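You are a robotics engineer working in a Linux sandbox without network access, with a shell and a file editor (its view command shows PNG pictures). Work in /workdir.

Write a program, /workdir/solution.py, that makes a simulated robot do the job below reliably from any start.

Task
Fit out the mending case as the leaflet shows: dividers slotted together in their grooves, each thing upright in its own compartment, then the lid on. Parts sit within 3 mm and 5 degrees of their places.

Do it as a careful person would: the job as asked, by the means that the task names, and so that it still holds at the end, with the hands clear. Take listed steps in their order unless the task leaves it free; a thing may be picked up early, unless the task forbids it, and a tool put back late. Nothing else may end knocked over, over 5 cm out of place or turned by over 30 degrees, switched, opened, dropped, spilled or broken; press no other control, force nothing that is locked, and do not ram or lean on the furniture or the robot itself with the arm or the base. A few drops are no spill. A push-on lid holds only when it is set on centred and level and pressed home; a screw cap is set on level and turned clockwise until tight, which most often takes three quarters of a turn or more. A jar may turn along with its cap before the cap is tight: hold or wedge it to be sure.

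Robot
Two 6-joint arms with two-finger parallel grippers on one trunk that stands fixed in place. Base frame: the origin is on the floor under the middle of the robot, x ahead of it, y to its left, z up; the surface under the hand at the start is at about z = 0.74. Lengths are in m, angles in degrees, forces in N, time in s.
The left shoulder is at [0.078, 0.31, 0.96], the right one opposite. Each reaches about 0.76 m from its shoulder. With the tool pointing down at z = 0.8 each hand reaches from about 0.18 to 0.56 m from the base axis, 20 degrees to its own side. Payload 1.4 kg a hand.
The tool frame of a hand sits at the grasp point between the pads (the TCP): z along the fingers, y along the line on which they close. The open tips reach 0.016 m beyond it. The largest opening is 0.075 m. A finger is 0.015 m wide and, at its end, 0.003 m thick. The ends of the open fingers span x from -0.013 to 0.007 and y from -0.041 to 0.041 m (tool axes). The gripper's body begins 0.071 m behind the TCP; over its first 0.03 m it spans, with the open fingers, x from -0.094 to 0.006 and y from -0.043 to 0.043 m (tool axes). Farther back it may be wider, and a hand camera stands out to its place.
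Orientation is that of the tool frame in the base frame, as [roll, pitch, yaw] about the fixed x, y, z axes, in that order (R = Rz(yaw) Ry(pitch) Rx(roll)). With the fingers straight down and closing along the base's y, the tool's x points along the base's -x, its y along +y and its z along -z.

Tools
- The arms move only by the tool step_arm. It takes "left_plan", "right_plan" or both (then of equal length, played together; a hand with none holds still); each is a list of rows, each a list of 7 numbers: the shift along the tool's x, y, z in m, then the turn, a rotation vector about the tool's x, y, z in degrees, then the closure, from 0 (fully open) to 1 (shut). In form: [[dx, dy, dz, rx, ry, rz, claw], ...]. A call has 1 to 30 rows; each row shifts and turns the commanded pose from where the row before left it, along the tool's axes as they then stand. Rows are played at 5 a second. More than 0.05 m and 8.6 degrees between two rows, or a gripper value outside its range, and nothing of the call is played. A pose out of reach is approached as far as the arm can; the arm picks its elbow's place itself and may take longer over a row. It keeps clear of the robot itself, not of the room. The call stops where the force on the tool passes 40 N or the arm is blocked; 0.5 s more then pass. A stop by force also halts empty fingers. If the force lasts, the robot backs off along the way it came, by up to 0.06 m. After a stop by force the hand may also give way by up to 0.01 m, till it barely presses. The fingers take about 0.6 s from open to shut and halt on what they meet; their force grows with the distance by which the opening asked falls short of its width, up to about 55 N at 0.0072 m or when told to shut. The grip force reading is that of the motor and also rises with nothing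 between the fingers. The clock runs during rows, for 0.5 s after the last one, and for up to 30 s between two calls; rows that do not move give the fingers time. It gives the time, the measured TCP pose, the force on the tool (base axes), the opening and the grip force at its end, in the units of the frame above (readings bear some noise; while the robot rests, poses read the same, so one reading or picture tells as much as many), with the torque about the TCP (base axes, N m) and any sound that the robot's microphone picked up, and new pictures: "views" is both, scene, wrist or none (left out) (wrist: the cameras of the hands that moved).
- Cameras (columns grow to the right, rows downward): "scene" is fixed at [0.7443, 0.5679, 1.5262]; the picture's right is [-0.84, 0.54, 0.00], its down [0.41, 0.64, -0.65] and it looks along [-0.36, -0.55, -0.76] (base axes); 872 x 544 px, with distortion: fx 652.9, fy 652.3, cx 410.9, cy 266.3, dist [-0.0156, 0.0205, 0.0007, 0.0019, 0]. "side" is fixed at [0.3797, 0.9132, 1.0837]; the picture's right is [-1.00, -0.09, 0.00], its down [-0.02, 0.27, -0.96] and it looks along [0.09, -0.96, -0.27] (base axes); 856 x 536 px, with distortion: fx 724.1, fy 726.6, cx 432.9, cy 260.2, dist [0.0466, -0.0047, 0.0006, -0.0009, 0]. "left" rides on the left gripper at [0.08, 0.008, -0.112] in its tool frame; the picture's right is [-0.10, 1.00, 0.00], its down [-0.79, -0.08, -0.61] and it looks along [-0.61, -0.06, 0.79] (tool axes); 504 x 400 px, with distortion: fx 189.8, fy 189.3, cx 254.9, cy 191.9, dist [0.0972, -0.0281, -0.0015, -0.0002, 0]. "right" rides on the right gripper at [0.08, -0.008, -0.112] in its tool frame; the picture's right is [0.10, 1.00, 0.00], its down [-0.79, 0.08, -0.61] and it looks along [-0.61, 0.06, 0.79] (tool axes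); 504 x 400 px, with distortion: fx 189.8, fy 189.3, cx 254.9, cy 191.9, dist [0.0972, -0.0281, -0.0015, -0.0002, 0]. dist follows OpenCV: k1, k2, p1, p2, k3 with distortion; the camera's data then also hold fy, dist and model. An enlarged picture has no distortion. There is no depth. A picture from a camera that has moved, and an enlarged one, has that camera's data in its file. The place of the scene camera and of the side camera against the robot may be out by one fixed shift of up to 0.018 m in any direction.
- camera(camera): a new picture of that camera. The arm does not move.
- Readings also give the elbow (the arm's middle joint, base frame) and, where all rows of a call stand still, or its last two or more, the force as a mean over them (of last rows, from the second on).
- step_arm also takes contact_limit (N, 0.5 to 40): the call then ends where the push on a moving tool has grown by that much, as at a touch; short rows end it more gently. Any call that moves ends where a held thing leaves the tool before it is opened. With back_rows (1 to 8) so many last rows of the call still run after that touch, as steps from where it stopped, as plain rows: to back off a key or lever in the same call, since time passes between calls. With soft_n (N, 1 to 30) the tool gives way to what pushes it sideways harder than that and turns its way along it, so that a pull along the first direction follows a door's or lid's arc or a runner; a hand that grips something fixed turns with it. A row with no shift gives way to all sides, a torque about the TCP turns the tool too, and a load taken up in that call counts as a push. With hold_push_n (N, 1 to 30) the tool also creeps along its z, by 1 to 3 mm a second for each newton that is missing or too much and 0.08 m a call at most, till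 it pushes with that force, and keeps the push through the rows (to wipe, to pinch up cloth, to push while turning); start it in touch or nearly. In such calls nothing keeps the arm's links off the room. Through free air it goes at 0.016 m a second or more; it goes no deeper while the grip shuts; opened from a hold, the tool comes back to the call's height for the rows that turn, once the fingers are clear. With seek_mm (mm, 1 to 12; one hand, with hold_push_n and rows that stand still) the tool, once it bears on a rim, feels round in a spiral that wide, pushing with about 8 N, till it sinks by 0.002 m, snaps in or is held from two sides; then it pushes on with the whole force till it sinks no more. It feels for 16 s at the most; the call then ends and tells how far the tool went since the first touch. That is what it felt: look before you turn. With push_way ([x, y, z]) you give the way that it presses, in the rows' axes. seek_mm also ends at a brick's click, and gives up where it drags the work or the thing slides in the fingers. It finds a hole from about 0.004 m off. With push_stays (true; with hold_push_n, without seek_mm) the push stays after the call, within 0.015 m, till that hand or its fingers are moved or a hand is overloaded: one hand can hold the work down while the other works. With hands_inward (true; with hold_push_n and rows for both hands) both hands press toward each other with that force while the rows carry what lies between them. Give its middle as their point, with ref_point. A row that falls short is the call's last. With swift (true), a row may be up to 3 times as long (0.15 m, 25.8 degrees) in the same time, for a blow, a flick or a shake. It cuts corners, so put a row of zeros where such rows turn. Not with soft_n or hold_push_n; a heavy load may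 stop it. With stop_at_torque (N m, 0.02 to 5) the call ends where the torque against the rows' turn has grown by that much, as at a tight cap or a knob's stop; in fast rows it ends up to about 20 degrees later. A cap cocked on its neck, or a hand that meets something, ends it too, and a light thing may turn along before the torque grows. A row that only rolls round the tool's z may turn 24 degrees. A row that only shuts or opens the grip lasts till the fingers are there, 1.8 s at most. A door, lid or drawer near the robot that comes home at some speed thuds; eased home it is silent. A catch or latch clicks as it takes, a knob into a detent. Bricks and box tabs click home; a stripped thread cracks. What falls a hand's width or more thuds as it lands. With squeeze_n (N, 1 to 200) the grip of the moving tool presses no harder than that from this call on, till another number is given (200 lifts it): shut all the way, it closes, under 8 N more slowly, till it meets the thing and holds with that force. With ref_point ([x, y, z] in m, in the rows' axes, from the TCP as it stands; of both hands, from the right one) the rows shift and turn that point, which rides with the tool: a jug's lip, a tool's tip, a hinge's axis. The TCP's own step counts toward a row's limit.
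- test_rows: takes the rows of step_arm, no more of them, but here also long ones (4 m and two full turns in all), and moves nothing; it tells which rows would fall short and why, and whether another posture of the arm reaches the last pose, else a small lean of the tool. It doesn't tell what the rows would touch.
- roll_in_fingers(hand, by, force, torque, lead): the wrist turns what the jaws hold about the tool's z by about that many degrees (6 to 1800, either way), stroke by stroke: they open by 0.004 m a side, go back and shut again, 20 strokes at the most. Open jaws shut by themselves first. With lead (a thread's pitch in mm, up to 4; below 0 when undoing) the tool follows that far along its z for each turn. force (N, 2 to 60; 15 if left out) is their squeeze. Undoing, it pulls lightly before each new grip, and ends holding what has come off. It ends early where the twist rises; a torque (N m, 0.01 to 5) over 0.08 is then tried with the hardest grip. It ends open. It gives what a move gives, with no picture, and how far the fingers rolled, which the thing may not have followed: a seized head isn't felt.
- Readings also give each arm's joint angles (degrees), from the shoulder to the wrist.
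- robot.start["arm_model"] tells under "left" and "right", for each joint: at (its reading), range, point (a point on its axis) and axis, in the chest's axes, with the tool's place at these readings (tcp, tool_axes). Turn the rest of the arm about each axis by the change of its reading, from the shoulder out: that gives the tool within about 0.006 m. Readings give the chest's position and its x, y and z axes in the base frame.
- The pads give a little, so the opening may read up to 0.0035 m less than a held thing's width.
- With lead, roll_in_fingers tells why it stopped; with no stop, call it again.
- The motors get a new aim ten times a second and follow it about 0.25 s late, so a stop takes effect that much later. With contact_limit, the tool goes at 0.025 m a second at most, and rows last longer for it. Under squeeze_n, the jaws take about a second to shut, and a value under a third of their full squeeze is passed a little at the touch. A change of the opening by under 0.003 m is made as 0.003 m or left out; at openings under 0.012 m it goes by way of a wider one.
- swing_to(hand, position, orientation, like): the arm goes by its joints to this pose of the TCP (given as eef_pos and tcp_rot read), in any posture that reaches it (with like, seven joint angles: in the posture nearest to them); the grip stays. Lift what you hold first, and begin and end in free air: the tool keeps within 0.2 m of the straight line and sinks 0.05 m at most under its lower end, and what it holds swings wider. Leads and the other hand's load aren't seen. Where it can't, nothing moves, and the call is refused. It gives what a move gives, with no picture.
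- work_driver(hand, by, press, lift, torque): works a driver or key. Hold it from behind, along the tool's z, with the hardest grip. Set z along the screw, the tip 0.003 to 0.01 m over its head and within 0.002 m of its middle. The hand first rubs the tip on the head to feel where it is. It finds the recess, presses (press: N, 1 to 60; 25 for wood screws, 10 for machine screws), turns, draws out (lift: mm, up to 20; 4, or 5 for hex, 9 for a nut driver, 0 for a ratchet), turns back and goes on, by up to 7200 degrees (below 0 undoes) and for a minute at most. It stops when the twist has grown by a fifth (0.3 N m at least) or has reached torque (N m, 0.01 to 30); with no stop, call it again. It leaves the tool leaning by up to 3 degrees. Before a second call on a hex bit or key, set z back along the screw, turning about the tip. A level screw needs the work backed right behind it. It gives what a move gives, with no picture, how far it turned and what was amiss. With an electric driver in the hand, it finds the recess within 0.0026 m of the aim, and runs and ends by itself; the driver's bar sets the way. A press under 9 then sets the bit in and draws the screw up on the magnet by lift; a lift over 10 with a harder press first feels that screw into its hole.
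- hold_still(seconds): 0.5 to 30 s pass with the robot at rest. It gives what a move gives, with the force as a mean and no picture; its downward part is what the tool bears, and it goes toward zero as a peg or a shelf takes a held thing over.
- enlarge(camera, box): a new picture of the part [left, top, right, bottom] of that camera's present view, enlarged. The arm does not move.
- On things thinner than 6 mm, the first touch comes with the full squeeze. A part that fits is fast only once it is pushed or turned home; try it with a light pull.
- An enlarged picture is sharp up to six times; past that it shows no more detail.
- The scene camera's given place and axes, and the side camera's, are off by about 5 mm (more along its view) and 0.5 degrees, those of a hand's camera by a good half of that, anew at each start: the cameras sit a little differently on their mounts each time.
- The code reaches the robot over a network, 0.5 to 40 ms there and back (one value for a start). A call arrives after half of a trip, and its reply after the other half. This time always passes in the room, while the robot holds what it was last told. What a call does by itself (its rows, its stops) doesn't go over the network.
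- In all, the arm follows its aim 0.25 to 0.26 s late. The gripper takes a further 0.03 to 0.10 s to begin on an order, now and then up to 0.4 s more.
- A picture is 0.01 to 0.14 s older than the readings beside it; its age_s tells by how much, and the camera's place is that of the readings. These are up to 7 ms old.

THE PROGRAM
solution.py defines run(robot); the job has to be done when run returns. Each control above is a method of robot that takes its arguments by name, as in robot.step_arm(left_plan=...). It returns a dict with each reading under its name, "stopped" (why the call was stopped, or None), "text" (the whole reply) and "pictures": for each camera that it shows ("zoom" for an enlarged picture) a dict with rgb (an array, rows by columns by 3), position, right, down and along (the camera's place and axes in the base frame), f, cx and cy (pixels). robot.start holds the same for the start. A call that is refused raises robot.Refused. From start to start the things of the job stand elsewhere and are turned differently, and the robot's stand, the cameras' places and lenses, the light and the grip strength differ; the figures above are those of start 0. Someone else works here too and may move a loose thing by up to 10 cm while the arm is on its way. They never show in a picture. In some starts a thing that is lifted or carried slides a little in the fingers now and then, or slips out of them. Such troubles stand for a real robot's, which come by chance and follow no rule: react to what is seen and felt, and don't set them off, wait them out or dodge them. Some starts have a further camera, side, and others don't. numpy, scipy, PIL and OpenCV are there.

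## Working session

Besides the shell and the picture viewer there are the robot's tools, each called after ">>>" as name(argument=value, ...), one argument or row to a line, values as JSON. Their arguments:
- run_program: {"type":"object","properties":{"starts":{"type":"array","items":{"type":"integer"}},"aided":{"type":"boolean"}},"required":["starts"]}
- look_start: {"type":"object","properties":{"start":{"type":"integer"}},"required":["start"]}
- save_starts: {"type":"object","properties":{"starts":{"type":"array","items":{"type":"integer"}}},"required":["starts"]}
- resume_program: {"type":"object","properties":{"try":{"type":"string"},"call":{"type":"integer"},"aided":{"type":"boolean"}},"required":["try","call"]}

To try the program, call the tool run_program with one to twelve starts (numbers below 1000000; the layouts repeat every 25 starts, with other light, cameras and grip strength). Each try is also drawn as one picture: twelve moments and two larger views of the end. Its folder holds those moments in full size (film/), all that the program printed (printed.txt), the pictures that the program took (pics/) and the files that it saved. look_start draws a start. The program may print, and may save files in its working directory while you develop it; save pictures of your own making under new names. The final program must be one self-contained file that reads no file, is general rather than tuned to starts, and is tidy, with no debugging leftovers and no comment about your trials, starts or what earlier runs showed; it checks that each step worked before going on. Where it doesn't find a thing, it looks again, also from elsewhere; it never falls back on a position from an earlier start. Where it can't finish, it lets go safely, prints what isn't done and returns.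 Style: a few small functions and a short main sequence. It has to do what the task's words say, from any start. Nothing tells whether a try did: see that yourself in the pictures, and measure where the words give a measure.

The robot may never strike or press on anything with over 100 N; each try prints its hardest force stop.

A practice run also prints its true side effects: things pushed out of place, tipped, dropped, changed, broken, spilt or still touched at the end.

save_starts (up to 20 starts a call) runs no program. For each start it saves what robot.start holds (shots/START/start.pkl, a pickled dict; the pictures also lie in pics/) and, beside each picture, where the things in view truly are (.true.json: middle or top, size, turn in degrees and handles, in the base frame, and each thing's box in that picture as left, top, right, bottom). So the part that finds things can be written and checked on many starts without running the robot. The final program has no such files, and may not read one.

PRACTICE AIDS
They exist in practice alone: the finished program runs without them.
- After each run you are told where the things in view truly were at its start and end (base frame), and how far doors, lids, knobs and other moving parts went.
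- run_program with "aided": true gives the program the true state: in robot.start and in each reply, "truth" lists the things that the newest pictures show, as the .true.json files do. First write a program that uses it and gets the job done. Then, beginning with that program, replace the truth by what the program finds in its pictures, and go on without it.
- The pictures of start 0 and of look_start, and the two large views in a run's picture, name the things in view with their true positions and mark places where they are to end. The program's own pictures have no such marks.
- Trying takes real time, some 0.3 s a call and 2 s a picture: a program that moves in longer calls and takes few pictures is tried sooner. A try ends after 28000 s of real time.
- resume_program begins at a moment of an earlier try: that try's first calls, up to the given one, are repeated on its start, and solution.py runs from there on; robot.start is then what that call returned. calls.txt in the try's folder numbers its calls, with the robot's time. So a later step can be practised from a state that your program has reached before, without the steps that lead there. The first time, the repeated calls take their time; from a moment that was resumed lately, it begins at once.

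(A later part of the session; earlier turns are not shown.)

```bash
cd /workdir; cat src/a_base.py src/b_shapes.py src/c_vision.py
```

```text
"""Fits out the mending case: dividers, twelve things, the thimble and the lid."""
import functools
import itertools

import cv2
import numpy as np
from scipy.optimize import least_squares
from scipy.spatial import ConvexHull, cKDTree
from scipy.spatial.transform import Rotation

MM = 0.001
DEG = np.pi / 180
TABLE = 0.74


class Trouble(Exception):
    """A step that did not work."""


# ---------------------------------------------------------------- poses (4 x 4 matrices)

def pose(place=(0, 0, 0), turn=(0, 0, 0)):
    matrix = np.eye(4)
    matrix[:3, :3] = cv2.Rodrigues(np.array(turn, float))[0]
    matrix[:3, 3] = place
    return matrix


def standing(x, y, yaw=0.0, z=TABLE):
    return pose((x, y, z), (0, 0, yaw))


def levelled(matrix):
    return standing(*matrix[:2, 3], yaw_of(matrix))


def inverse(matrix):
    return np.linalg.inv(matrix)


def apply(matrix, points):
    return np.asarray(points, float) @ matrix[:3, :3].T + matrix[:3, 3]


def turn_of(matrix):
    return Rotation.from_matrix(matrix[:3, :3]).as_rotvec()


def yaw_of(matrix):
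    return np.arctan2(matrix[1, 0], matrix[0, 0])


def wrap(angle, period=2 * np.pi):
    return (angle + period / 2) % period - period / 2


def norm(vectors):
    return np.linalg.norm(vectors, axis=-1)


def gap_to(goal, at):
    """The shift and the turn on the spot, in the room's axes, that take a pose to a goal."""
    return np.append((goal - at)[:3, 3], turn_of(goal @ inverse(at)))


def shifted(at, gap):
    return pose(at[:3, 3] + gap[:3], gap[3:]) @ pose(-at[:3, 3]) @ at


def distance(one, other):
    """How far two poses are apart; a degree counts as a millimetre."""
    return norm(gap_to(one, other) * np.repeat([1, MM / DEG], 3))


# ---------------------------------------------------------------- shapes (given in mm)

class Solid:
    """A convex piece of one paint."""

    def __init__(self, corners, paint):
        self.paint = paint
        self.corners = np.array(corners, float) * MM
        hull = ConvexHull(self.corners)
        self.planes = np.unique(hull.equations.round(6), axis=0)
        self.middle = self.corners.mean(0)
        self.radius = norm(self.corners - self.middle).max()
        self.top = self.corners[:, 2].max()
        edges = [(np.delete(hull.simplices[i], k), hull.equations[[i, j]])
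                 for i, near in enumerate(hull.neighbors) for k, j in enumerate(near)
                 if j > i and hull.equations[i, :3] @ hull.equations[j, :3] < 0.9999]
        self.edges = np.array([self.corners[ends] for ends, _ in edges])
        self.sides = np.array([sides for _, sides in edges])

    def moved(self, at):
        return Solid(apply(at, self.corners) / MM, self.paint)

    def entry(self, eye, rays):
        """How far each ray runs till it enters the piece (inf where it misses)."""
        far = np.full(len(rays), np.inf)
        near = norm(np.cross(rays, self.middle - eye)) < self.radius
        slope = rays[near] @ self.planes[:, :3].T
        cut = -(self.planes[:, :3] @ eye + self.planes[:, 3]) / np.where(slope == 0, 1e-12, slope)
        enter = np.where(slope < 0, cut, 0).max(1)
        leave = np.where(slope >= 0, cut, np.inf).min(1)
        far[near] = np.where(enter < leave, enter, np.inf)
        return far

    def rim(self, eye, spacing):
        """Points along the outline as seen from the eye, and the outline's direction there."""
        facing = self.sides @ np.append(eye, 1) > 0
        start, end = self.edges[facing[:, 0] != facing[:, 1]].transpose(1, 0, 2)
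        way = (end - start) / norm(end - start)[:, None]
        shares = np.maximum(norm(end - start) / spacing, len(way) < 9)  # each edge of a block gets a point
        edge, part = np.divmod(np.interp(np.arange(0.5, shares.sum()), np.append(0, shares.cumsum()), range(len(way) + 1)), 1)
        edge = edge.astype(int)
        return start[edge] + (end - start)[edge] * part[:, None], way[edge]


def block(xs, ys, zs, paint):
    return Solid(list(itertools.product(xs, ys, zs)), paint)


def turned(profile, paint):
    """A piece of revolution from (radius, height) pairs."""
    angles = np.arange(28) * 2 * np.pi / 28
    return Solid([(r * np.cos(a), r * np.sin(a), z) for r, z in profile for a in angles], paint)


def frame(half_x, half_y, profile, paint):
    """Four mitred bars round a rectangle, from (outward offset, height) pairs."""
    bars = []
    for sign in (1, -1):
        for ends in ([(sign, 1), (sign, -1)], [(1, sign), (-1, sign)]):
            bars.append(Solid([(i * (half_x + d), j * (half_y + d), z)
                               for i, j in ends for d, z in profile], paint))
    return bars


class Body:
    """A rigid thing: its pieces and its pose."""

    def __init__(self, name, solids, at=None):
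        self.name, self.solids, self.at = name, solids, at

    def placed(self, at):
        return Body(self.name, self.solids, at)


def tube(radius, height, paint):
    """A tube whose cap stands a little proud."""
    return [turned([(radius - 0.5, 0), (radius, height - 11), (radius, height - 1), (radius - 1, height)], paint)]


def button_tube(paint):
    return tube(13.4, 42.2, paint) + [turned([(9.5, 42.2), (9.5, 44)], paint)]


def ball_of_wool(paint):
    return [turned([(12.6, 0), (13.8, 2), (14.7, 11), (14.7, 31), (13.8, 39), (11.2, 41.8)], paint),
            turned([(5, 41.8), (5, 41.9)], "core")]


def divider(half, notches=()):
    """A divider with its origin in the middle of its lower edge, cut where it is notched from above."""
    cuts = [-half, *(x + side for x in notches for side in (-2.4, 2.4)), half]
    tall = [block(ends, (-2, 2), heights, paint) for ends in zip(cuts[::2], cuts[1::2])
            for heights, paint in (((0, 21.9), "ply"), ((21.9, 22), "lit ply"))]
    return tall + [block((x - 2.4, x + 2.4), (-2, 2), (0, 11), "ply") for x in notches]


@functools.lru_cache(None)
def gripper(width):
    """The hand in the tool's frame at an opening in mm: the fingers from their tips back, then the rest."""
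    cuts = [(16, -5, 2.56, 0), (-11, -28.9, 7.4, 0.8), (-48, -67.4, 22.9, 4.6), (-53, -94, 24, 5), (-66, -94, 24, 5)]
    fingers = [Solid([(x, side * (width / 2 + y), z) for z, back, thick, inner in pair
                      for x, y in ((6.5, inner / 4), (6.5, thick), (back, inner + 2), (back, inner))], "hand")
               for pair in zip(cuts, cuts[1:]) for side in (1, -1)]
    return fingers + [block((-94, 8), (-46, 46), (-98, -62), "hand"), block((-76, -14), (-30, 30), (-200, -98), "hand")]


FLOOR, RIM, LEDGE = 6 * MM, 28 * MM, 11.4 * MM
CASE = (frame(94, 64, [(0, 0), (0, 28), (6.6, 28), (8, 26.4), (8, 0)], "case")
        + frame(94, 64, [(8, 0), (8, 11.4), (13.7, 11.4), (13.7, 0)], "case")
        + [block((-94, 94), (-64, 64), (0, 6), "felt")])
LID = [block((-107.7, 107.7), (-77.7, 77.7), (0, 48.6), "case"), block((-30, 30), (-8.5, 8.5), (48.6, 70.6), "case")]
RACK = [block((-40, 40), (-81, 81), (0, 11), "rack")]
LONG, SHORT = divider(96.5, (-48, 0, 48)), divider(66.5)

# The things in the leaflet's order: back row, middle row, front row, each from left to right.
THINGS = {
    "grey wool": ball_of_wool("grey"),
    "brown wool": ball_of_wool("brown"),
    "blue wool": ball_of_wool("blue"),
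    "black wool": ball_of_wool("black"),
    "red button tube": button_tube("red"),
    "white button tube": button_tube("white"),
    "green button tube": button_tube("green"),
    "needle case": tube(13.4, 46, "purple"),
    "pin pot": tube(15, 37, "orange"),
    "wax": [turned([(15, 0), (15, 31.5), (11, 35)], "yellow")],
    "chalk": tube(14, 41, "pink"),
    "stand": [turned([(15, 0), (15, 23), (14, 24)], "wood"), turned([(5.75, 24), (5.75, 36.5), (3.6, 39.6)], "wood")],
    "thimble": [turned([(9.7, 0), (8.7, 9.7)], "gold"), turned([(8.7, 9.7), (7.9, 18), (6, 21.5)], "gold")],
}


# ---------------------------------------------------------------- pictures

# Each paint from dark to light, as red, green and blue in percent of the table's: on sides, then on tops.
PAINTS = {
    "table": ([(40, 40, 40)], [(75, 75, 75), (115, 115, 115)]),
    "hand": ([(3, 3, 3)], [(20, 20, 20), (40, 40, 40)]),
    "case": ([(9, 5, 2), (45, 28, 20)], [(58, 36, 26), (84, 58, 43), (102, 82, 69)]),
    "felt": ([(8, 14, 10)], [(26, 35, 28), (54, 66, 58)]),
    "rack": ([(10, 10, 10)], [(24, 24, 23), (54, 53, 53)]),
    "ply": ([(16, 11, 6), (64, 52, 35)], [(92, 80, 61), (140, 129, 108)]),
    "lit ply": ([(72, 60, 42)], [(92, 80, 61), (140, 129, 108)]),
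    "grey": ([(8, 8, 8)], [(66, 65, 66), (88, 87, 88)]),
    "brown": ([(6, 4, 2)], [(48, 29, 19), (69, 48, 35)]),
    "blue": ([(3, 5, 12), (19, 28, 64)], [(23, 33, 73), (38, 52, 96)]),
    "black": ([(4, 4, 4)], [(20, 20, 19), (38, 37, 35)]),
    "core": ([(22, 16, 9), (64, 54, 40)], [(90, 81, 70), (120, 108, 93)]),
    "red": ([(14, 3, 3), (60, 17, 17)], [(81, 23, 23), (100, 36, 37), (115, 66, 68)]),
    "white": ([(26, 24, 21), (92, 88, 84)], [(114, 110, 105), (138, 134, 130)]),
    "green": ([(4, 9, 5), (20, 40, 24)], [(25, 59, 33), (40, 72, 47), (62, 84, 66)]),
    "purple": ([(9, 6, 12), (38, 26, 49)], [(58, 38, 74), (75, 54, 90), (102, 88, 109)]),
    "orange": ([(22, 9, 4), (82, 38, 18)], [(104, 53, 24), (126, 70, 34), (131, 85, 60)]),
    "yellow": ([(22, 16, 4), (82, 63, 20)], [(110, 87, 28), (127, 103, 41), (136, 113, 59)]),
    "pink": ([(22, 12, 14), (75, 45, 54)], [(106, 68, 80), (134, 90, 104)]),
    "wood": ([(19, 14, 9), (66, 52, 36)], [(88, 71, 52), (123, 106, 87)]),
    "gold": ([(22, 14, 3)], [(58, 42, 12), (100, 81, 35), (132, 112, 64), (144, 137, 103)]),
}


class View:
    """A hand camera's picture, with the arm's read joint angles, the hand's shape and the table's colour."""

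    def __init__(self, picture, joints=None, hand=None, white=None):
        self.rgb = picture["rgb"].astype(np.float32)
        self.size = np.array(self.rgb.shape[1::-1])
        self.focal = np.array([picture["f"], picture.get("fy", picture["f"])])
        self.centre = np.array([picture["cx"], picture["cy"]])
        self.lens = np.array(picture.get("dist", np.zeros(5)), float)
        self.at, self.joints, self.white = given_pose(picture), joints, white
        self.hand = Body("hand", hand) if hand else None

    def tones(self):
        """The picture in percent of the colour that the table has round each pixel."""
        small = cv2.resize(self.rgb, None, fx=0.25, fy=0.25, interpolation=cv2.INTER_AREA) / self.white
        light = small.mean(2, keepdims=True)
        plain = (np.ptp(small, axis=2, keepdims=True) < 0.1 * light) & (light > 0.5)
        level = np.ones_like(light)
        for spread, band in ((8, 0.6), (4, 0.2), (4, 0.1)):
            weight = plain * np.exp(-((light / level - 1) / band) ** 2)
            sums = cv2.GaussianBlur(np.dstack([small * weight, weight]), (0, 0), spread)
            local = (sums[..., :3] + 0.02) / (sums[..., 3:] + 0.02)
            level = local.mean(2, keepdims=True)
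        return (100 * self.rgb / cv2.resize(local * self.white, tuple(self.size))).astype(np.float32)

    def pixels(self, points):
        """Where points of the room lie in the picture (far outside it, if they are out of sight)."""
        local = apply(inverse(self.at), points)
        x, y = np.moveaxis(local[..., :2] / np.maximum(local[..., 2:], 1e-4), -1, 0)
        k1, k2, p1, p2, k3 = self.lens
        r2 = np.minimum(x * x + y * y, 3.0)
        gain = 1 + r2 * (k1 + r2 * (k2 + r2 * k3))
        bent = np.stack([x * gain + 2 * p1 * x * y + p2 * (r2 + 2 * x * x),
                         y * gain + 2 * p2 * x * y + p1 * (r2 + 2 * y * y)], -1)
        return bent * self.focal + self.centre

    def rays(self, pixels):
        flat = (np.reshape(pixels, (-1, 1, 2)) - self.centre) / self.focal
        flat = cv2.undistortPoints(flat, np.eye(3), self.lens).reshape(-1, 2)
        rays = np.column_stack([flat, np.ones(len(flat))]) @ self.at[:3, :3].T
        return rays / norm(rays)[:, None]

    def shows(self, pixels, margin=2):
        return np.all((pixels > margin) & (pixels < self.size - 1 - margin), axis=-1)

    def colours(self, pixels):
        return sample(self.tones, pixels)

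    def uncovered(self, bodies):
        """A picture that is 1 where neither the hand nor one of the bodies should show."""
        mask = np.ones(self.rgb.shape[:2], np.uint8)
        for body in [self.hand, *bodies]:
            for solid in body.solids:
                ends = apply(body.at, solid.edges)
                points = np.concatenate([ends[:, 0], ends[:, 1], ends.mean(1)])
                points = points[apply(inverse(self.at), points)[:, 2] > 0.01]
                if len(points) > 2:
                    cv2.fillConvexPoly(mask, cv2.convexHull(self.pixels(points).round().astype(np.int32)), 0)
        return cv2.erode(mask, np.ones((5, 5))).astype(np.float32)


def table_colour(views):
    """The table's colour in one camera: that of the many plain, light pixels that look down on it."""
    spots = np.mgrid[0.35:0.65:0.01, -0.3:0.4:0.01, TABLE:1].reshape(3, -1).T
    colours = []
    for view in views:
        pixels = view.pixels(spots)
        colours.append(sample(view.rgb, pixels[:, None])[view.shows(pixels), 0])
    colours = np.concatenate(colours)
    light = colours.mean(1)
    plain = (np.ptp(colours, axis=1) < 0.25 * light) & (light >= np.percentile(light, 50))
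    clean = plain & (colours.max(1) < 250)
    tint = np.median(colours[clean if clean.sum() > 50 else plain], axis=0)
    return tint * np.median(light[plain]) / tint.mean()


def given_pose(picture):
    matrix = pose(picture["position"])
    axes = np.column_stack([picture["right"], picture["down"], picture["along"]])
    matrix[:3, :3] = Rotation.from_matrix(axes).as_matrix()
    return matrix


def sample(image, pixels):
    grid = np.asarray(pixels, np.float32).reshape(len(pixels), -1, 2)
    values = cv2.remap(image, grid, None, cv2.INTER_LINEAR, borderMode=cv2.BORDER_REPLICATE)
    return values.reshape(pixels.shape[:-1] + image.shape[2:])


def likeness(colours, paint, lit=False):
    """1 for a colour that the paint can have (lit: on a top face), falling towards 0 for others."""
    sides, tops = PAINTS[paint]
    shades = np.array(tops if lit else sides + tops, np.float32)
    gap = np.inf
    for dark, step in zip(shades, np.diff(shades, axis=0)):
        share = np.clip((colours - dark) @ step / (step @ step), 0, 1)
        gap = np.minimum(gap, ((colours - dark - share[..., None] * step) ** 2).sum(-1))
    return 1 / (1 + gap / (5 + 0.02 * colours.sum(-1) + 0.1 * np.ptp(shades, axis=1).max()) ** 2) ** 3


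def cast(view, pixels, bodies):
    """The solid that each pixel should show (None for the table)."""
    rays = view.rays(pixels)
    nearest, hit = np.full(len(rays), np.inf), np.full(len(rays), None)
    for body in bodies:
        eye, local = apply(inverse(body.at), view.at[:3, 3]), rays @ body.at[:3, :3]
        for solid in body.solids:
            far = solid.entry(eye, local)
            hit[far < nearest] = solid
            nearest = np.minimum(nearest, far)
    return hit


def outline(view, body, others, step=7):
    """Visible points of a body's outline: place, pixel, outward normal, paint inside and outside."""
    eye = apply(inverse(body.at), view.at[:3, 3])
    parts = []
    for solid in body.solids:
        spacing = step * norm(solid.middle - eye) / view.focal[0]
        points, ways = solid.rim(eye, min(spacing, max(solid.radius / 5, 3 * MM)))
        parts.append((points, ways, np.tile(solid.middle, (len(points), 1)), np.full(len(points), solid)))
    points, ways, middles, owners = map(np.concatenate, zip(*parts))
    pixels = view.pixels(apply(body.at, points))
    normals = (view.pixels(apply(body.at, points + 1e-4 * ways)) - pixels)[:, ::-1] * (1, -1)
    inward = view.pixels(apply(body.at, points + 0.02 * (middles - points))) - pixels
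    normals *= (-np.sign((normals * inward).sum(1)) / (norm(normals) + 1e-12))[:, None]
    keep = np.flatnonzero(view.shows(pixels, 4))
    if len(keep) == 0:
        return None
    probes = pixels[keep] + normals[keep] * np.reshape([-0.2, -2, 0.2, 2], (4, 1, 1))
    hits = cast(view, probes, [body, *others, *([view.hand] if view.hand and body.name != 'hand' else [])]).reshape(4, -1)
    paints = np.array([[solid.paint if solid else "table" for solid in row] for row in hits])
    clean = ((hits[0] == owners[keep]) & (paints[0] == paints[1]) & (paints[2] == paints[3])
             & (paints[0] != paints[2]))
    keep = keep[clean]
    return (points[keep], pixels[keep], normals[keep], paints[0, clean], paints[2, clean]) if len(keep) else None


def find_edges(view, pixels, normals, inner, outer, reach):
    """How far along each normal the inner paint gives way to the outer one, and how clearly."""
    steps = np.arange(-reach - 4, reach + 4.1, 0.5)
    line = pixels[:, None] + normals[:, None] * steps[:, None]
    across = (normals[:, ::-1] * (1, -1))[:, None]
    colours = np.mean([view.colours(line + k * across) for k in (-1.5, 0, 1.5)], axis=0)
    is_in, is_out = np.zeros((2, *colours.shape[:2]))
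    for like, paints in ((is_in, inner), (is_out, outer)):
        for paint in set(paints):
            like[paints == paint] = likeness(colours[paints == paint], paint)
    total = is_in + is_out + 0.03
    mid = np.arange(8, len(steps) - 8)
    before, after = mid[:, None] - np.arange(2, 7), mid[:, None] + np.arange(2, 7)
    score = (is_in / total)[:, before].mean(2) * (is_out / total)[:, after].mean(2)
    jump = norm(colours[:, mid + 2] - colours[:, mid - 2])
    merit = score * np.sqrt(jump) * (1 - 0.3 * (steps[mid] / reach) ** 2) * view.shows(line[:, mid], 3)
    best = mid[merit.argmax(1)]
    rows = np.arange(len(pixels))
    around = colours[rows[:, None], best[:, None] + np.arange(-5, 6)]
    change = around[:, -1] - around[:, 0]
    share = np.einsum("nkc,nc->nk", around - around[:, :1], change) / ((change ** 2).sum(1)[:, None] + 1e-6)
    rise = np.maximum(np.diff(share, axis=1), 0) ** 2 + 1e-9
    offsets = steps[best] + (rise * np.arange(-2.25, 2.3, 0.5)).sum(1) / rise.sum(1)
    return offsets, score[rows, best - 8] * np.minimum(norm(change) / 7, 1)


def nudged(at, pivot, change):
    """A pose shifted by change[:3] and turned by change[3:] about a pivot, all in its own axes."""
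    return at @ pose(pivot + change[:3], change[3:]) @ pose(-pivot)


def fit(views, body, others, slack, reaches=(12, 6, 3), pivot=(0, 0, 0)):
    """Settles a body on its edges in the views.

    slack says how far its pose may be out along and about its own axes (mm and degrees),
    reaches how far edges are sought (mm). Gives the body and the share of its outline found.
    """
    pivot = np.array(pivot, float)
    slack = np.array(slack, float) * np.repeat([MM, DEG], 3)
    start, change, found = body.at, np.zeros(6), 0.0
    for reach in reaches:
        marks = [m for m in (edge_marks(view, body, others, reach * MM) for view in views) if m]
        if not marks:
            return body, 0.0
        weight = np.concatenate([m[4] for m in marks])
        scale = np.concatenate([np.full(len(m[4]), max(m[5] / 4, 0.6)) for m in marks])

        def misses(change):
            at = nudged(start, pivot, change * slack)
            return np.concatenate([((view.pixels(apply(at, points)) - seen) * normals).sum(1)
                                   for view, points, seen, normals, _, _ in marks]) / scale

        for width in (4, 2, 1, 1, 1, 1):
            miss = misses(change)
            slope = np.column_stack([misses(change + 1e-3 * axis) - miss for axis in np.eye(6)]) / 1e-3
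            trust = 0.5 * weight / (1 + (miss / width) ** 2) ** 2
            change = change - np.linalg.solve(slope.T @ (slope * trust[:, None]) + np.eye(6),
                                              slope.T @ (miss * trust) + change)
        body = body.placed(nudged(start, pivot, change * slack))
        found = np.mean((weight > 0.2) & (np.abs(misses(change)) < 2))
    return body, found


def edge_marks(view, body, others, reach):
    """A body's outline points paired with the edges found near them."""
    seen = outline(view, body, others)
    if seen is None:
        return None
    points, pixels, normals, inner, outer = seen
    reach = max(2.0, round(reach * view.focal[0] / np.median(norm(apply(body.at, points) - view.at[:3, 3]))))
    offsets, clearness = find_edges(view, pixels, normals, inner, outer, reach)
    return view, points, pixels + normals * offsets[:, None], normals, clearness * (clearness > 0.1), reach


CELL = 3 * MM
GRID = np.moveaxis(np.mgrid[0.18:0.84:CELL, -0.55:0.65:CELL], 0, -1)


def chart(views, masks, paint, height):
    """From above, on GRID: how much each spot at a height over the table looks like a lit paint."""
    points = np.dstack([GRID, np.full(GRID.shape[:2], TABLE + height)])
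    total, weights = np.zeros((2, *GRID.shape[:2]))
    for view, mask in zip(views, masks):
        pixels = view.pixels(points)
        weight = sample(mask, pixels) * view.shows(pixels) * (0.3 / norm(points - view.at[:3, 3])) ** 3
        seen = weight > 0.05
        if seen.any():
            total[seen] += weight[seen] * likeness(view.colours(pixels)[seen], paint, lit=True)
        weights += weight * seen
    return total / (weights + 0.1)


def stencils(solids, yaw):
    """For each paint and height among the solids' tops: +1 spread over these tops, -1 round them."""
    half = int(max(norm(solid.corners[:, :2]).max() for solid in solids) / CELL) + 6
    tops = {}
    for solid in solids:
        face = solid.corners[solid.corners[:, 2] > solid.top - 4 * MM]
        corners = apply(standing(0, 0, yaw), face)[:, 1::-1] / CELL + half
        fine = tops.setdefault((solid.paint, round(solid.top, 4)), np.zeros((8 * half + 4,) * 2, np.uint8))
        cv2.fillConvexPoly(fine, cv2.convexHull((4 * corners + 1.5).round().astype(np.int32)), 255)
    tops = {key: cv2.resize(fine, None, fx=0.25, fy=0.25, interpolation=cv2.INTER_AREA) / 255 for key, fine in tops.items()}
    area = sum(np.sqrt(top.sum()) for top in tops.values())
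    result = {}
    for (paint, height), top in tops.items():
        same = np.max([other for key, other in tops.items() if key[0] == paint], axis=0)
        ring = cv2.dilate(same, np.ones((11, 11))) - cv2.dilate(same, np.ones((3, 3)))
        result[paint, height] = (top / top.sum() - 0.8 * ring / ring.sum()) * np.sqrt(top.sum()) / area
    return result


def sightings(views, solids, others, yaw=0.0):
    """Yields the places on the table that look most like the solids from above, the likeliest first."""
    masks = [view.uncovered(others) for view in views]
    charts = {key: chart(views, masks, *key) for key in stencils(solids, 0)}
    size = max(solid.radius for solid in solids)
    yaws = yaw + np.arange(-90, 90, 5) * DEG if size > 50 * MM else [0.0]
    scores = np.array([sum(cv2.filter2D(charts[key], -1, stencil, borderType=cv2.BORDER_CONSTANT)
                           for key, stencil in stencils(solids, turn).items()) for turn in yaws])
    while True:
        turn, *cell = np.unravel_index(scores.argmax(), scores.shape)
        yield standing(*GRID[tuple(cell)], yaws[turn])
        scores[:, norm(GRID - GRID[tuple(cell)]) < 0.8 * size] = -1


def resemblance(view, body, others):
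    """For each of a body's paints that should show, how well the colours there agree with it, from 0 to 1."""
    corners = view.pixels(apply(body.at, np.concatenate([solid.corners for solid in body.solids]))).clip(0, view.size)
    pixels = np.stack(np.meshgrid(*np.linspace(corners.min(0), corners.max(0), 22).T), -1).reshape(-1, 2)
    pixels = pixels[view.shows(pixels)]
    if len(pixels) == 0:
        return [0.0]
    probes = pixels + np.reshape([(1, 0), (-1, 0), (0, 1), (0, -1)], (4, 1, 2))
    hits = cast(view, probes, [body, *others, view.hand]).reshape(4, -1)
    colours, shares = view.colours(pixels), []
    for paint in {solid.paint for solid in body.solids}:
        inside = np.any([(hits == solid).all(0) for solid in body.solids if solid.paint == paint], axis=0)
        if inside.any():
            shares.append(likeness(colours[inside], paint).mean())
    return shares or [0.0]


def openness(view, body, others):
    """The share of a body's top that a view should show."""
    points = np.concatenate([0.7 * solid.corners[::3] + 0.3 * solid.middle for solid in body.solids])
    pixels = view.pixels(apply(body.at, points))
    inside = view.shows(pixels, 6)
    if not inside.any():
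        return 0.0
    hits = cast(view, pixels[inside], [body, *others, view.hand])
    return sum(hit in body.solids for hit in hits) / len(points)


def confirm(views, body, others, slack=(8, 8, 0.1, 0.1, 0.1, 4), reaches=(12, 6, 3)):
    """Fits a body in each of the three views that show it best. Gives it and how sure that is, from 0 to 1."""
    merits = np.array([openness(view, body, others) ** 2 / norm(view.at[:3, 3] - body.at[:3, 3]) ** 2 for view in views])
    best = [i for i in np.argsort(-merits)[:3] if merits[i] > 0.3 * merits.max()]
    changes, sureness = [np.zeros(6)], [1e-6]
    for i in best:
        fitted, found = fit([views[i]], body, others, slack, reaches)
        gap = inverse(body.at) @ fitted.at
        changes.append(np.append(gap[:3, 3], turn_of(gap)))
        sureness.append(found * min(resemblance(views[i], fitted, others)) * merits[i] / merits[best].sum())
    return body.placed(nudged(body.at, np.zeros(3), np.average(changes, 0, sureness))), sum(sureness)


def search(views, name, solids, others, yaw=0.0):
    """The body where the views show it best, and how sure that is."""
    best = None, 0.0
    for at in itertools.islice(sightings(views, solids, others, yaw), 6):
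        best = max(best, confirm(views, Body(name, solids, at), others), key=lambda found: found[1])
        if best[1] > 0.5:
            break
    return best
```

```bash
cd /workdir; cat src/d_arm.py src/e_room.py src/f_plan.py
```

```text
# ---------------------------------------------------------------- arms

UPPER_ARM, FOREARM, WRIST, BEND = 0.264, 0.2522, 0.0742, 13.77 * DEG
TOOL = np.array([0.0442, 0, 0.166])
FULL_WIDTH = 0.075
STICTION = np.array([0.14, 0.45, -0.4, 0.15, 0.2, 0.15]) * DEG
TREMBLE = (2.5, -2.2, 1.9, -1.6, 1.3, -1, 0.7, -0.4, 0)
RUN_UP = 20 * MM
USUAL_LAG = np.array([0, 0, -2.5 * MM, 0, 0, 0])
MOST_LAG = np.array([6 * MM, 6 * MM, 15 * MM, 2 * DEG, 2 * DEG, DEG])


def pointing(place, heading, tilt):
    """A hand pose: the fingers close level and lean from straight down towards the heading."""
    return pose(place, (0, 0, heading)) @ pose(turn=(0, np.pi - tilt, 0))


def forward(base, joints):
    """The tool's pose for the angles of base, shoulder, elbow, wrist pitch, wrist swing and roll."""
    turn, shoulder, elbow, pitch, swing, roll = joints
    return (pose(base, (0, 0, turn)) @ pose((0.02, 0, 0), (0, shoulder, 0))
            @ pose((0, 0, UPPER_ARM), (0, elbow - BEND, 0)) @ pose((0, 0, FOREARM), (0, pitch + BEND, 0))
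            @ pose((0, 0, WRIST), (swing, 0, 0)) @ pose(turn=(0, 0, roll)) @ pose(TOOL))


def backward(base, at):
    """The joint angles for a pose of the tool, and the reach left over (m; below 0 if it is out of reach)."""
    wrist = apply(at, -TOOL) - base
    turn = np.arctan2(wrist[1], wrist[0])
    axes = pose(turn=(0, 0, -turn))[:3, :3] @ at[:3, :3]
    lean = np.arctan2(axes[0, 2], axes[2, 2]) % (2 * np.pi)
    swing, roll = -np.arcsin(axes[1, 2]), np.arctan2(axes[1, 0], axes[1, 1])
    out, up = np.hypot(*wrist[:2]) - 0.02 - WRIST * np.sin(lean), wrist[2] - WRIST * np.cos(lean)
    span = np.hypot(out, up)
    fold = np.arccos(np.clip((span ** 2 - UPPER_ARM ** 2 - FOREARM ** 2) / (2 * UPPER_ARM * FOREARM), -1, 1))
    shoulder = np.arctan2(out, up) - np.arctan2(FOREARM * np.sin(fold), UPPER_ARM + FOREARM * np.cos(fold))
    joints = np.array([turn, shoulder, fold + BEND, lean - shoulder - fold - BEND, swing, roll])
    free = np.min(np.array([100, 112, 162, 86, 84, 112]) - np.abs(joints) / DEG) * 2 * MM
    return joints, min(UPPER_ARM + FOREARM - span, free, np.hypot(*wrist[:2]) - 0.08)


def arc(base, start, end, pace):
    """Poses from start to end round the arm's base, at most pace (m) and 7 degrees apart, easing out."""
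    ends = []
    for at in (start, end):
        turn = bearing(base, at[:3, 3])
        ends.append((turn, inverse(pose(base, (0, 0, turn))) @ at))
    (first, near), (last, far) = ends
    twist, sweep = turn_of(inverse(near) @ far), last - first
    length = np.hypot(norm(far[:3, 3] - near[:3, 3]), sweep * max(near[0, 3], far[0, 3]))
    count = int(max(1, np.ceil(length / pace), np.ceil((abs(sweep) + norm(twist)) / (7 * DEG))))
    shares = np.append(np.arange(1, count), count - np.array([0.4, 0.12, 0])) / count
    return [pose(base, (0, 0, first + share * sweep)) @ pose(share * (far[:3, 3] - near[:3, 3]))
            @ near @ pose(turn=share * twist) for share in shares]


def bearing(origin, place):
    return np.arctan2(place[1] - origin[1], place[0] - origin[0])


def raised(at, height):
    return pose((0, 0, height)) @ at


class Arm:
    """One arm with its hand and camera. Goals are true poses: the readings' errors are allowed for."""

    def __init__(self, robot, name):
        self.robot, self.name = robot, name
        self.side = 1 if name == "left" else -1
        self.base = np.array(robot.start["chest position"]) + (0.06, 0.3 * self.side, 0)
        self.rest = pointing((0.22, 0.45 * self.side, 0.93), 0.7 * self.side, 0)
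        self.offsets = np.zeros(6)  # true joint angles less read ones
        self.lag = USUAL_LAG  # how far the hand stays behind its aim: shift and turn
        self.note(robot.start)
        self.aim, self.closure = self.read, 0.0
        self.camera = View(robot.start["pictures"][name])
        self.eye, self.camera.at = inverse(self.read) @ self.camera.at, np.eye(4)
        self.white = self.load = None

    def note(self, reply):
        turn = Rotation.from_euler("xyz", reply[f"{self.name}_tcp_rot"], degrees=True).as_rotvec()
        self.read = pose(reply[f"{self.name}_eef_pos"], turn)
        self.width = reply[f"{self.name}_gripper_width"]

    def joints(self, at):
        return backward(self.base, at)[0]

    @property
    def at(self):
        return forward(self.base, self.joints(self.read) + self.offsets)

    def reading(self, at):
        """What the robot reads when the hand truly is at a pose."""
        return forward(self.base, self.joints(at) - self.offsets)

    def spare(self, goal):
        """The reach left over at a goal."""
        spare = backward(self.base, goal)[1]
        return spare if spare < 0 else backward(self.base, self.reading(goal))[1]

    def drawn_in(self, goal):
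        """The goal, brought nearer to the arm's base as far as is needed to reach it."""
        for _ in range(40):
            if self.spare(goal) > 3 * MM:
                break
            goal = pose((self.base - goal[:3, 3]) * (0.01, 0.01, 0)) @ goal
        return goal

    def play(self, aims, **options):
        """Commands the aims one after the other; gives the reason if the robot stopped short."""
        for first in range(0, len(aims), 30):
            rows = []
            for aim in aims[first:first + 30]:
                step = inverse(self.aim) @ aim
                shift, turn = step[:3, 3].round(4), (turn_of(step) / DEG).round(2)
                self.aim = self.aim @ pose(shift, turn * DEG)
                rows.append([*shift.tolist(), *turn.tolist(), float(self.closure)])
            reply = self.robot.step_arm(**{f"{self.name}_plan": rows}, **options)
            self.note(reply)
            if reply["stopped"] or "out of reach" in reply["text"]:
                self.aim = self.read
                if "left the tool" in (reply["stopped"] or ""):
                    self.load = None
                return reply["stopped"] or "out of reach"
        return None

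    def aim_for(self, goal):
        return shifted(self.reading(goal), self.lag)

    def follow(self, aims):
        stopped = self.play(aims)
        if stopped:
            raise Trouble(f"the {self.name} arm was stopped: {stopped}")

    def move(self, *goals, pace=0.04):
        aims = [self.aim]
        for goal in goals:
            aims += arc(self.base, aims[-1], self.aim_for(goal), pace)
        self.follow(aims[1:])

    def sink(self, goal, within=np.inf):
        """Comes down on a goal. Friction holds the hand back alike each time, so the miss is allowed for next time."""
        for _ in range(4):
            top, end = self.aim_for(self.drawn_in(raised(goal, RUN_UP))), self.aim_for(goal)
            self.follow(arc(self.base, self.aim, top, 0.015) + arc(self.base, top, end, 0.005))
            miss = gap_to(goal, self.at)
            self.lag = np.clip(self.lag + miss * np.repeat([0.6, 0.4], 3), -MOST_LAG, MOST_LAG)
            if norm(miss[:3] * (1, 1, 0.3)) < within:
                break

    def rise(self, height, pace=0.015):
        self.move(self.drawn_in(raised(self.at, height)), pace=pace)

    def tremble(self):
        """A dying tremble of all joints, which works a part past what it catches on."""
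        joints = self.joints(self.aim)
        self.follow([forward(self.base, joints + STICTION * size) for size in np.repeat(TREMBLE, 2)])

    def travel(self, goal, height=0.11):
        """Goes to a goal by way of a height over the table that clears what stands on it."""
        start, end = (self.drawn_in(raised(at, max(0.0, TABLE + height - at[2, 3]))) for at in (self.at, goal))
        self.lag = USUAL_LAG
        self.move(start, end, self.drawn_in(goal))

    def grip(self, width, squeeze=200):
        self.closure = np.clip(1 - width / FULL_WIDTH, 0, 1)
        self.play([self.aim] * 2, squeeze_n=squeeze)

    def park(self):
        if distance(self.at, self.rest) > 0.05:
            self.travel(self.rest, 0.15)
            angles = Rotation.from_matrix(self.rest[:3, :3]).as_euler("xyz", degrees=True)
            self.note(self.robot.swing_to(hand=self.name, position=self.rest[:3, 3].tolist(), orientation=angles.tolist()))
            self.aim = self.rest

    def look(self, points=None):
        """A new view; if points are given, an enlarged one of them."""
        if points is None:
            picture = self.robot.camera(camera=self.name)["pictures"][self.name]
        else:
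            pixels = np.clip(self.camera.pixels(apply(inverse(self.at @ self.eye), points)), 8, self.camera.size - 8)
            box = np.append(pixels.min(0) - 8, pixels.max(0) + 8).astype(int).tolist()
            picture = self.robot.enlarge(camera=self.name, box=box)["pictures"]["zoom"]
        return self.orient(View(picture, self.joints(self.read), gripper(round(self.width / MM)), self.white))

    def held(self):
        """What the hand holds, where it is now, as a list."""
        return [self.load.placed(self.at @ self.load.at)] if self.load else []

    def orient(self, view):
        """Gives a view of this arm's camera the pose that the calibration holds to be true."""
        view.hand.at = forward(self.base, view.joints + self.offsets)
        view.at = view.hand.at @ self.eye
        return view


# ---------------------------------------------------------------- what stands where

class Room:
    """The arms, and what is known to stand where."""

    def __init__(self, robot):
        self.left, self.right = self.arms = Arm(robot, "left"), Arm(robot, "right")
        self.loose = {}  # on the table, by name
        self.stowed = {}  # in the case, by name, with poses in the case's frame
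        self.slotted = []  # the names of the dividers that have become part of the case
        self.bare = None  # on GRID: where the table is bare, but for the job's own things
        self.fresh = False  # whether all this was looked at again during the present step

    @property
    def case(self):
        return self.loose["case"]

    def bodies(self, *but):
        stowed = [body.placed(self.case.at @ body.at) for body in self.stowed.values()]
        held = [body for arm in self.arms for body in arm.held()]
        return [body for body in [*self.loose.values(), *stowed, *held] if body.name not in but]

    def things(self):
        """The small things that still stand on the table."""
        return [body for name, body in self.loose.items() if name in THINGS]

    def take(self, arm):
        """Gets the other arm out of this one's way."""
        for other in self.arms:
            if other is not arm:
                other.park()
        return arm

    def nearest(self, place):
        return min(self.arms, key=lambda arm: norm(arm.base - place))


def viewpoint(arm, target, swerve, tilt, span):
    """A pose within reach that shows the target ahead of the fingers, as nearly as can be the one asked."""
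    ways = itertools.product((1, 0.7, 0.4), np.arange(0, 40, 5), np.arange(0, 0.25, 0.03))
    for share, steeper, farther in sorted(ways, key=lambda way: way[1] / 5 + way[2] / 0.03 - way[0] * 8):
        at = pointing((0, 0, 0), bearing(arm.base, target) + share * swerve * DEG, (tilt + steeper) * DEG)
        sight = arm.eye[:3, 3] + (span + farther) * np.array([-0.26, 0, 0.97])
        at[:3, 3] = target - apply(at, sight)
        if arm.spare(at) > 0.01 and at[2, 3] > TABLE + 0.11:
            return at
    raise Trouble("there is no place to look from")


def sight_case(view, guess):
    """The case as one view of an uncalibrated arm shows it, or None."""
    for start in (guess, None):
        if start is None:
            start = next(sightings([view], CASE, [], yaw_of(guess)))
        case, found = fit([view], Body("case", CASE, start), [], (20, 20, 12, 4, 4, 5), (25, 15, 8, 4, 3, 2))
        if found > 0.6:
            return case
    return None


def adjust(room, shots):
    """Finds the joint offsets and the case's place that best explain where each camera saw the case."""
    start = room.case.at
    spread = np.concatenate([np.tile([0.7, 0.7, 0.7, 2.5, 2.5, 3], 2) * DEG, [0.1, 0.1, 1]])

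    def misses(change):
        room.left.offsets, room.right.offsets, shift = np.split(change * spread, [6, 12])
        room.case.at = start @ standing(*shift, z=0)
        gaps = [inverse(room.case.at) @ arm.orient(view).at @ seen for arm, view, seen in shots]
        return np.concatenate([change, *(gap[:3, 3] / (1.2 * MM) for gap in gaps),
                               *(turn_of(gap) / (0.5, 0.5, 0.3) / DEG for gap in gaps)])

    misses(least_squares(misses, np.zeros(15)).x)


def find_eye(arm, views):
    """Finds where the camera sits on the hand, from the outline of the fingers."""
    for view in views:
        view.at = arm.eye
    fingers = Body("hand", gripper(round(arm.width / MM))[:4], np.eye(4))
    fingers, _ = fit(views, fingers, [], (3, 3, 3, 0.15, 0.15, 0.15), (8, 4, 2), pivot=arm.eye[:3, 3])
    arm.eye = inverse(fingers.at) @ arm.eye
    for view in views:
        arm.orient(view)


def overlook(arm):
    """Views of an arm's half of the table."""
    views = []
    for x, y, tilt in ((0.37, 0.36, 0), (0.52, 0.28, 20), (0.35, 0.1, 0), (0.46, 0.09, 18)):
        arm.travel(pointing((x, y * arm.side + 0.05, TABLE + 0.21), 0, tilt * DEG))
        views.append(arm.look())
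    return views


def calibrate(room):
    """Each arm looks over its half of the table, then at the case from several sides. Gives all the views."""
    views, shots = [], []
    for arm in room.arms:
        own = overlook(room.take(arm))
        arm.white = table_colour(own)
        for view in own:
            view.white = arm.white
        find_eye(arm, own)
        if "case" not in room.loose:
            room.loose["case"] = Body("case", CASE, next(sightings(own[1:], CASE, [])))
        count = len(shots)
        for swerve, tilt, span in ((0, 0, 0.24), (-45, 10, 0.25), (0, 35, 0.38), (45, 10, 0.25), (20, 25, 0.2)):
            arm.move(viewpoint(arm, room.case.at[:3, 3], swerve, tilt, span))
            own.append(arm.look())
            case = sight_case(own[-1], room.case.at)
            if case:
                shots.append((arm, own[-1], inverse(own[-1].at) @ case.at))
                adjust(room, shots)
        if len(shots) < count + 3:
            raise Trouble("the case was not found")
        views += [(arm, view) for view in own]
    room.case.at = standing(*room.case.at[:2, 3], wrap(yaw_of(room.case.at) + 80 * DEG, np.pi) - 80 * DEG)
    return [arm.orient(view) for arm, view in views]


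def look_at(room, place, swerve=0):
    """A view from above of a place and of what is round it."""
    arm = room.take(room.nearest(place))
    arm.travel(viewpoint(arm, place, swerve, 0, 0.27))
    return arm.look()


def seek(room, name, solids, views):
    """Finds a body in the views; failing that in new ones, first of where it may be, then of the whole table."""
    last = room.loose.pop(name, None)
    for attempt in range(5):
        body, sure = search(views, name, solids, room.bodies(), yaw_of(last.at) if last else 0.0)
        note("seek", name, attempt, sure, body.at[:3, 3] if body else None)
        if sure > (0.3 if attempt < 4 else 0.2):
            room.loose[name] = body
            return
        guess = last if last and sure < 0.08 else body
        if attempt < 3 and guess:
            views = views + [look_at(room, guess.at[:3, 3], (0, 40, -40)[attempt])]
        elif attempt < 4:
            views = [view for arm in room.arms for view in overlook(room.take(arm))]
    raise Trouble(f"the {name} was not found")


def in_place(room, view):
    """Tells whether the things that a view should show well stand where they are known to."""
    for thing in room.things():
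        others = room.bodies(thing.name)
        if norm(thing.at[:3, 3] - view.at[:3, 3]) < 0.3 and openness(view, thing, others) > 0.8:
            if confirm([view], thing, others)[1] < 0.18:
                note("gone", thing.name)
                return False
    return True


def survey(room, views):
    """Finds the lid, the rack and the things, and where the table is bare."""
    for name, solids in {"lid": LID, "rack": racked(DIVIDERS), **THINGS}.items():
        seek(room, name, solids, views)
    plain = chart(views, [view.uncovered(room.bodies()) for view in views], "table", 0)
    own = np.min([norm(GRID - body.at[:2, 3]) for body in room.things()], axis=0) < 35 * MM
    room.bare = cv2.erode(((plain > 0.45) | own).astype(np.uint8), np.ones((21, 21))) > 0


# ---------------------------------------------------------------- where the hand can go

PAD = np.array([-2.8, 0, 8]) * MM  # the middle of the pads, in the tool's frame
TIP = np.array([6.5, 0, 16]) * MM  # the lowest corner of the fingers
TRUNK = np.array([0.19, 0.45, 0.87])  # the far corner of the space that the robot keeps its hands out of


def grasp(place, heading, tilt):
    """The hand pose that has its pads over a place and its fingertips at the place's height."""
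    at = pointing(place, heading, tilt) @ pose(-PAD)
    return raised(at, place[2] - apply(at, TIP)[2])


def dots(solids, spacing):
    """Points along the edges of some solids."""
    return np.concatenate([np.linspace(start, end, int(norm(end - start) / spacing) + 2)
                           for solid in solids for start, end in solid.edges])


@functools.lru_cache(None)
def skin(width):
    """Points on the hand and on its camera, at an opening in mm."""
    ball = np.array(list(itertools.product((-2, -1, 1, 2), repeat=3)))
    ball = 22 * ball / norm(ball)[:, None]
    return np.concatenate([dots(gripper(width), 6 * MM), *((ball + (86, y, -120)) * MM for y in (-8, 8))])


def gaps(points, bodies):
    """How far the points keep off each of the bodies (0.05 m at most)."""
    points, result = points[points[:, 2] < TABLE + 0.09], np.full(len(bodies), 0.05)
    for i, body in enumerate(bodies):
        local = apply(inverse(body.at), points)
        for solid in body.solids:
            near = local[norm(local - solid.middle) < solid.radius + 0.03]
            result[i] = (near @ solid.planes[:, :3].T + solid.planes[:, 3]).max(1).min(initial=result[i])
    return result


def trunk_gap(arm, at):
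    """How far a hand pose keeps the camera and the gripper's body off the robot's trunk and the arm's own foot."""
    points = apply(arm.reading(at), [(0.08, 0, -0.112), (-0.07, 0, -0.075)])
    beyond = np.abs(points) - TRUNK
    outside = norm(np.maximum(beyond, 0)) + np.minimum(beyond.max(1), 0)
    return min(outside[0], outside[1] - 0.07, norm(points[0, :2] - arm.base[:2]) - 0.08)


def unease(arm, at, width, bodies):
    """How near a hand pose comes to the end of the arm's reach and to the bodies (inf where it won't do)."""
    spare = min(arm.spare(at), trunk_gap(arm, at) - 5 * MM)
    if spare < 3 * MM:
        return np.inf
    points = apply(at, skin(round(width / MM)))
    free = np.append(gaps(points, bodies), points[:, 2].min() - TABLE)
    return np.inf if free.min() < -MM else 4 * np.exp(-spare / (8 * MM)) + np.exp(-free / (4 * MM)).sum()


def cheapest(choices):
    """Of (cost, ...) tuples the one with the least cost."""
    return min(choices, key=lambda choice: choice[0], default=(np.inf,))


def best_grasp(arm, place, tilt, width, bodies):
    """The easiest way to hold a round thing at a place: its unease and the hand's pose."""
    poses = [(swerve, grasp(place, bearing(arm.base, place) + swerve * DEG, tilt)) for swerve in range(-60, 61, 12)]
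    return cheapest((unease(arm, at, width, bodies) + (swerve / 90) ** 2, at) for swerve, at in poses)
```

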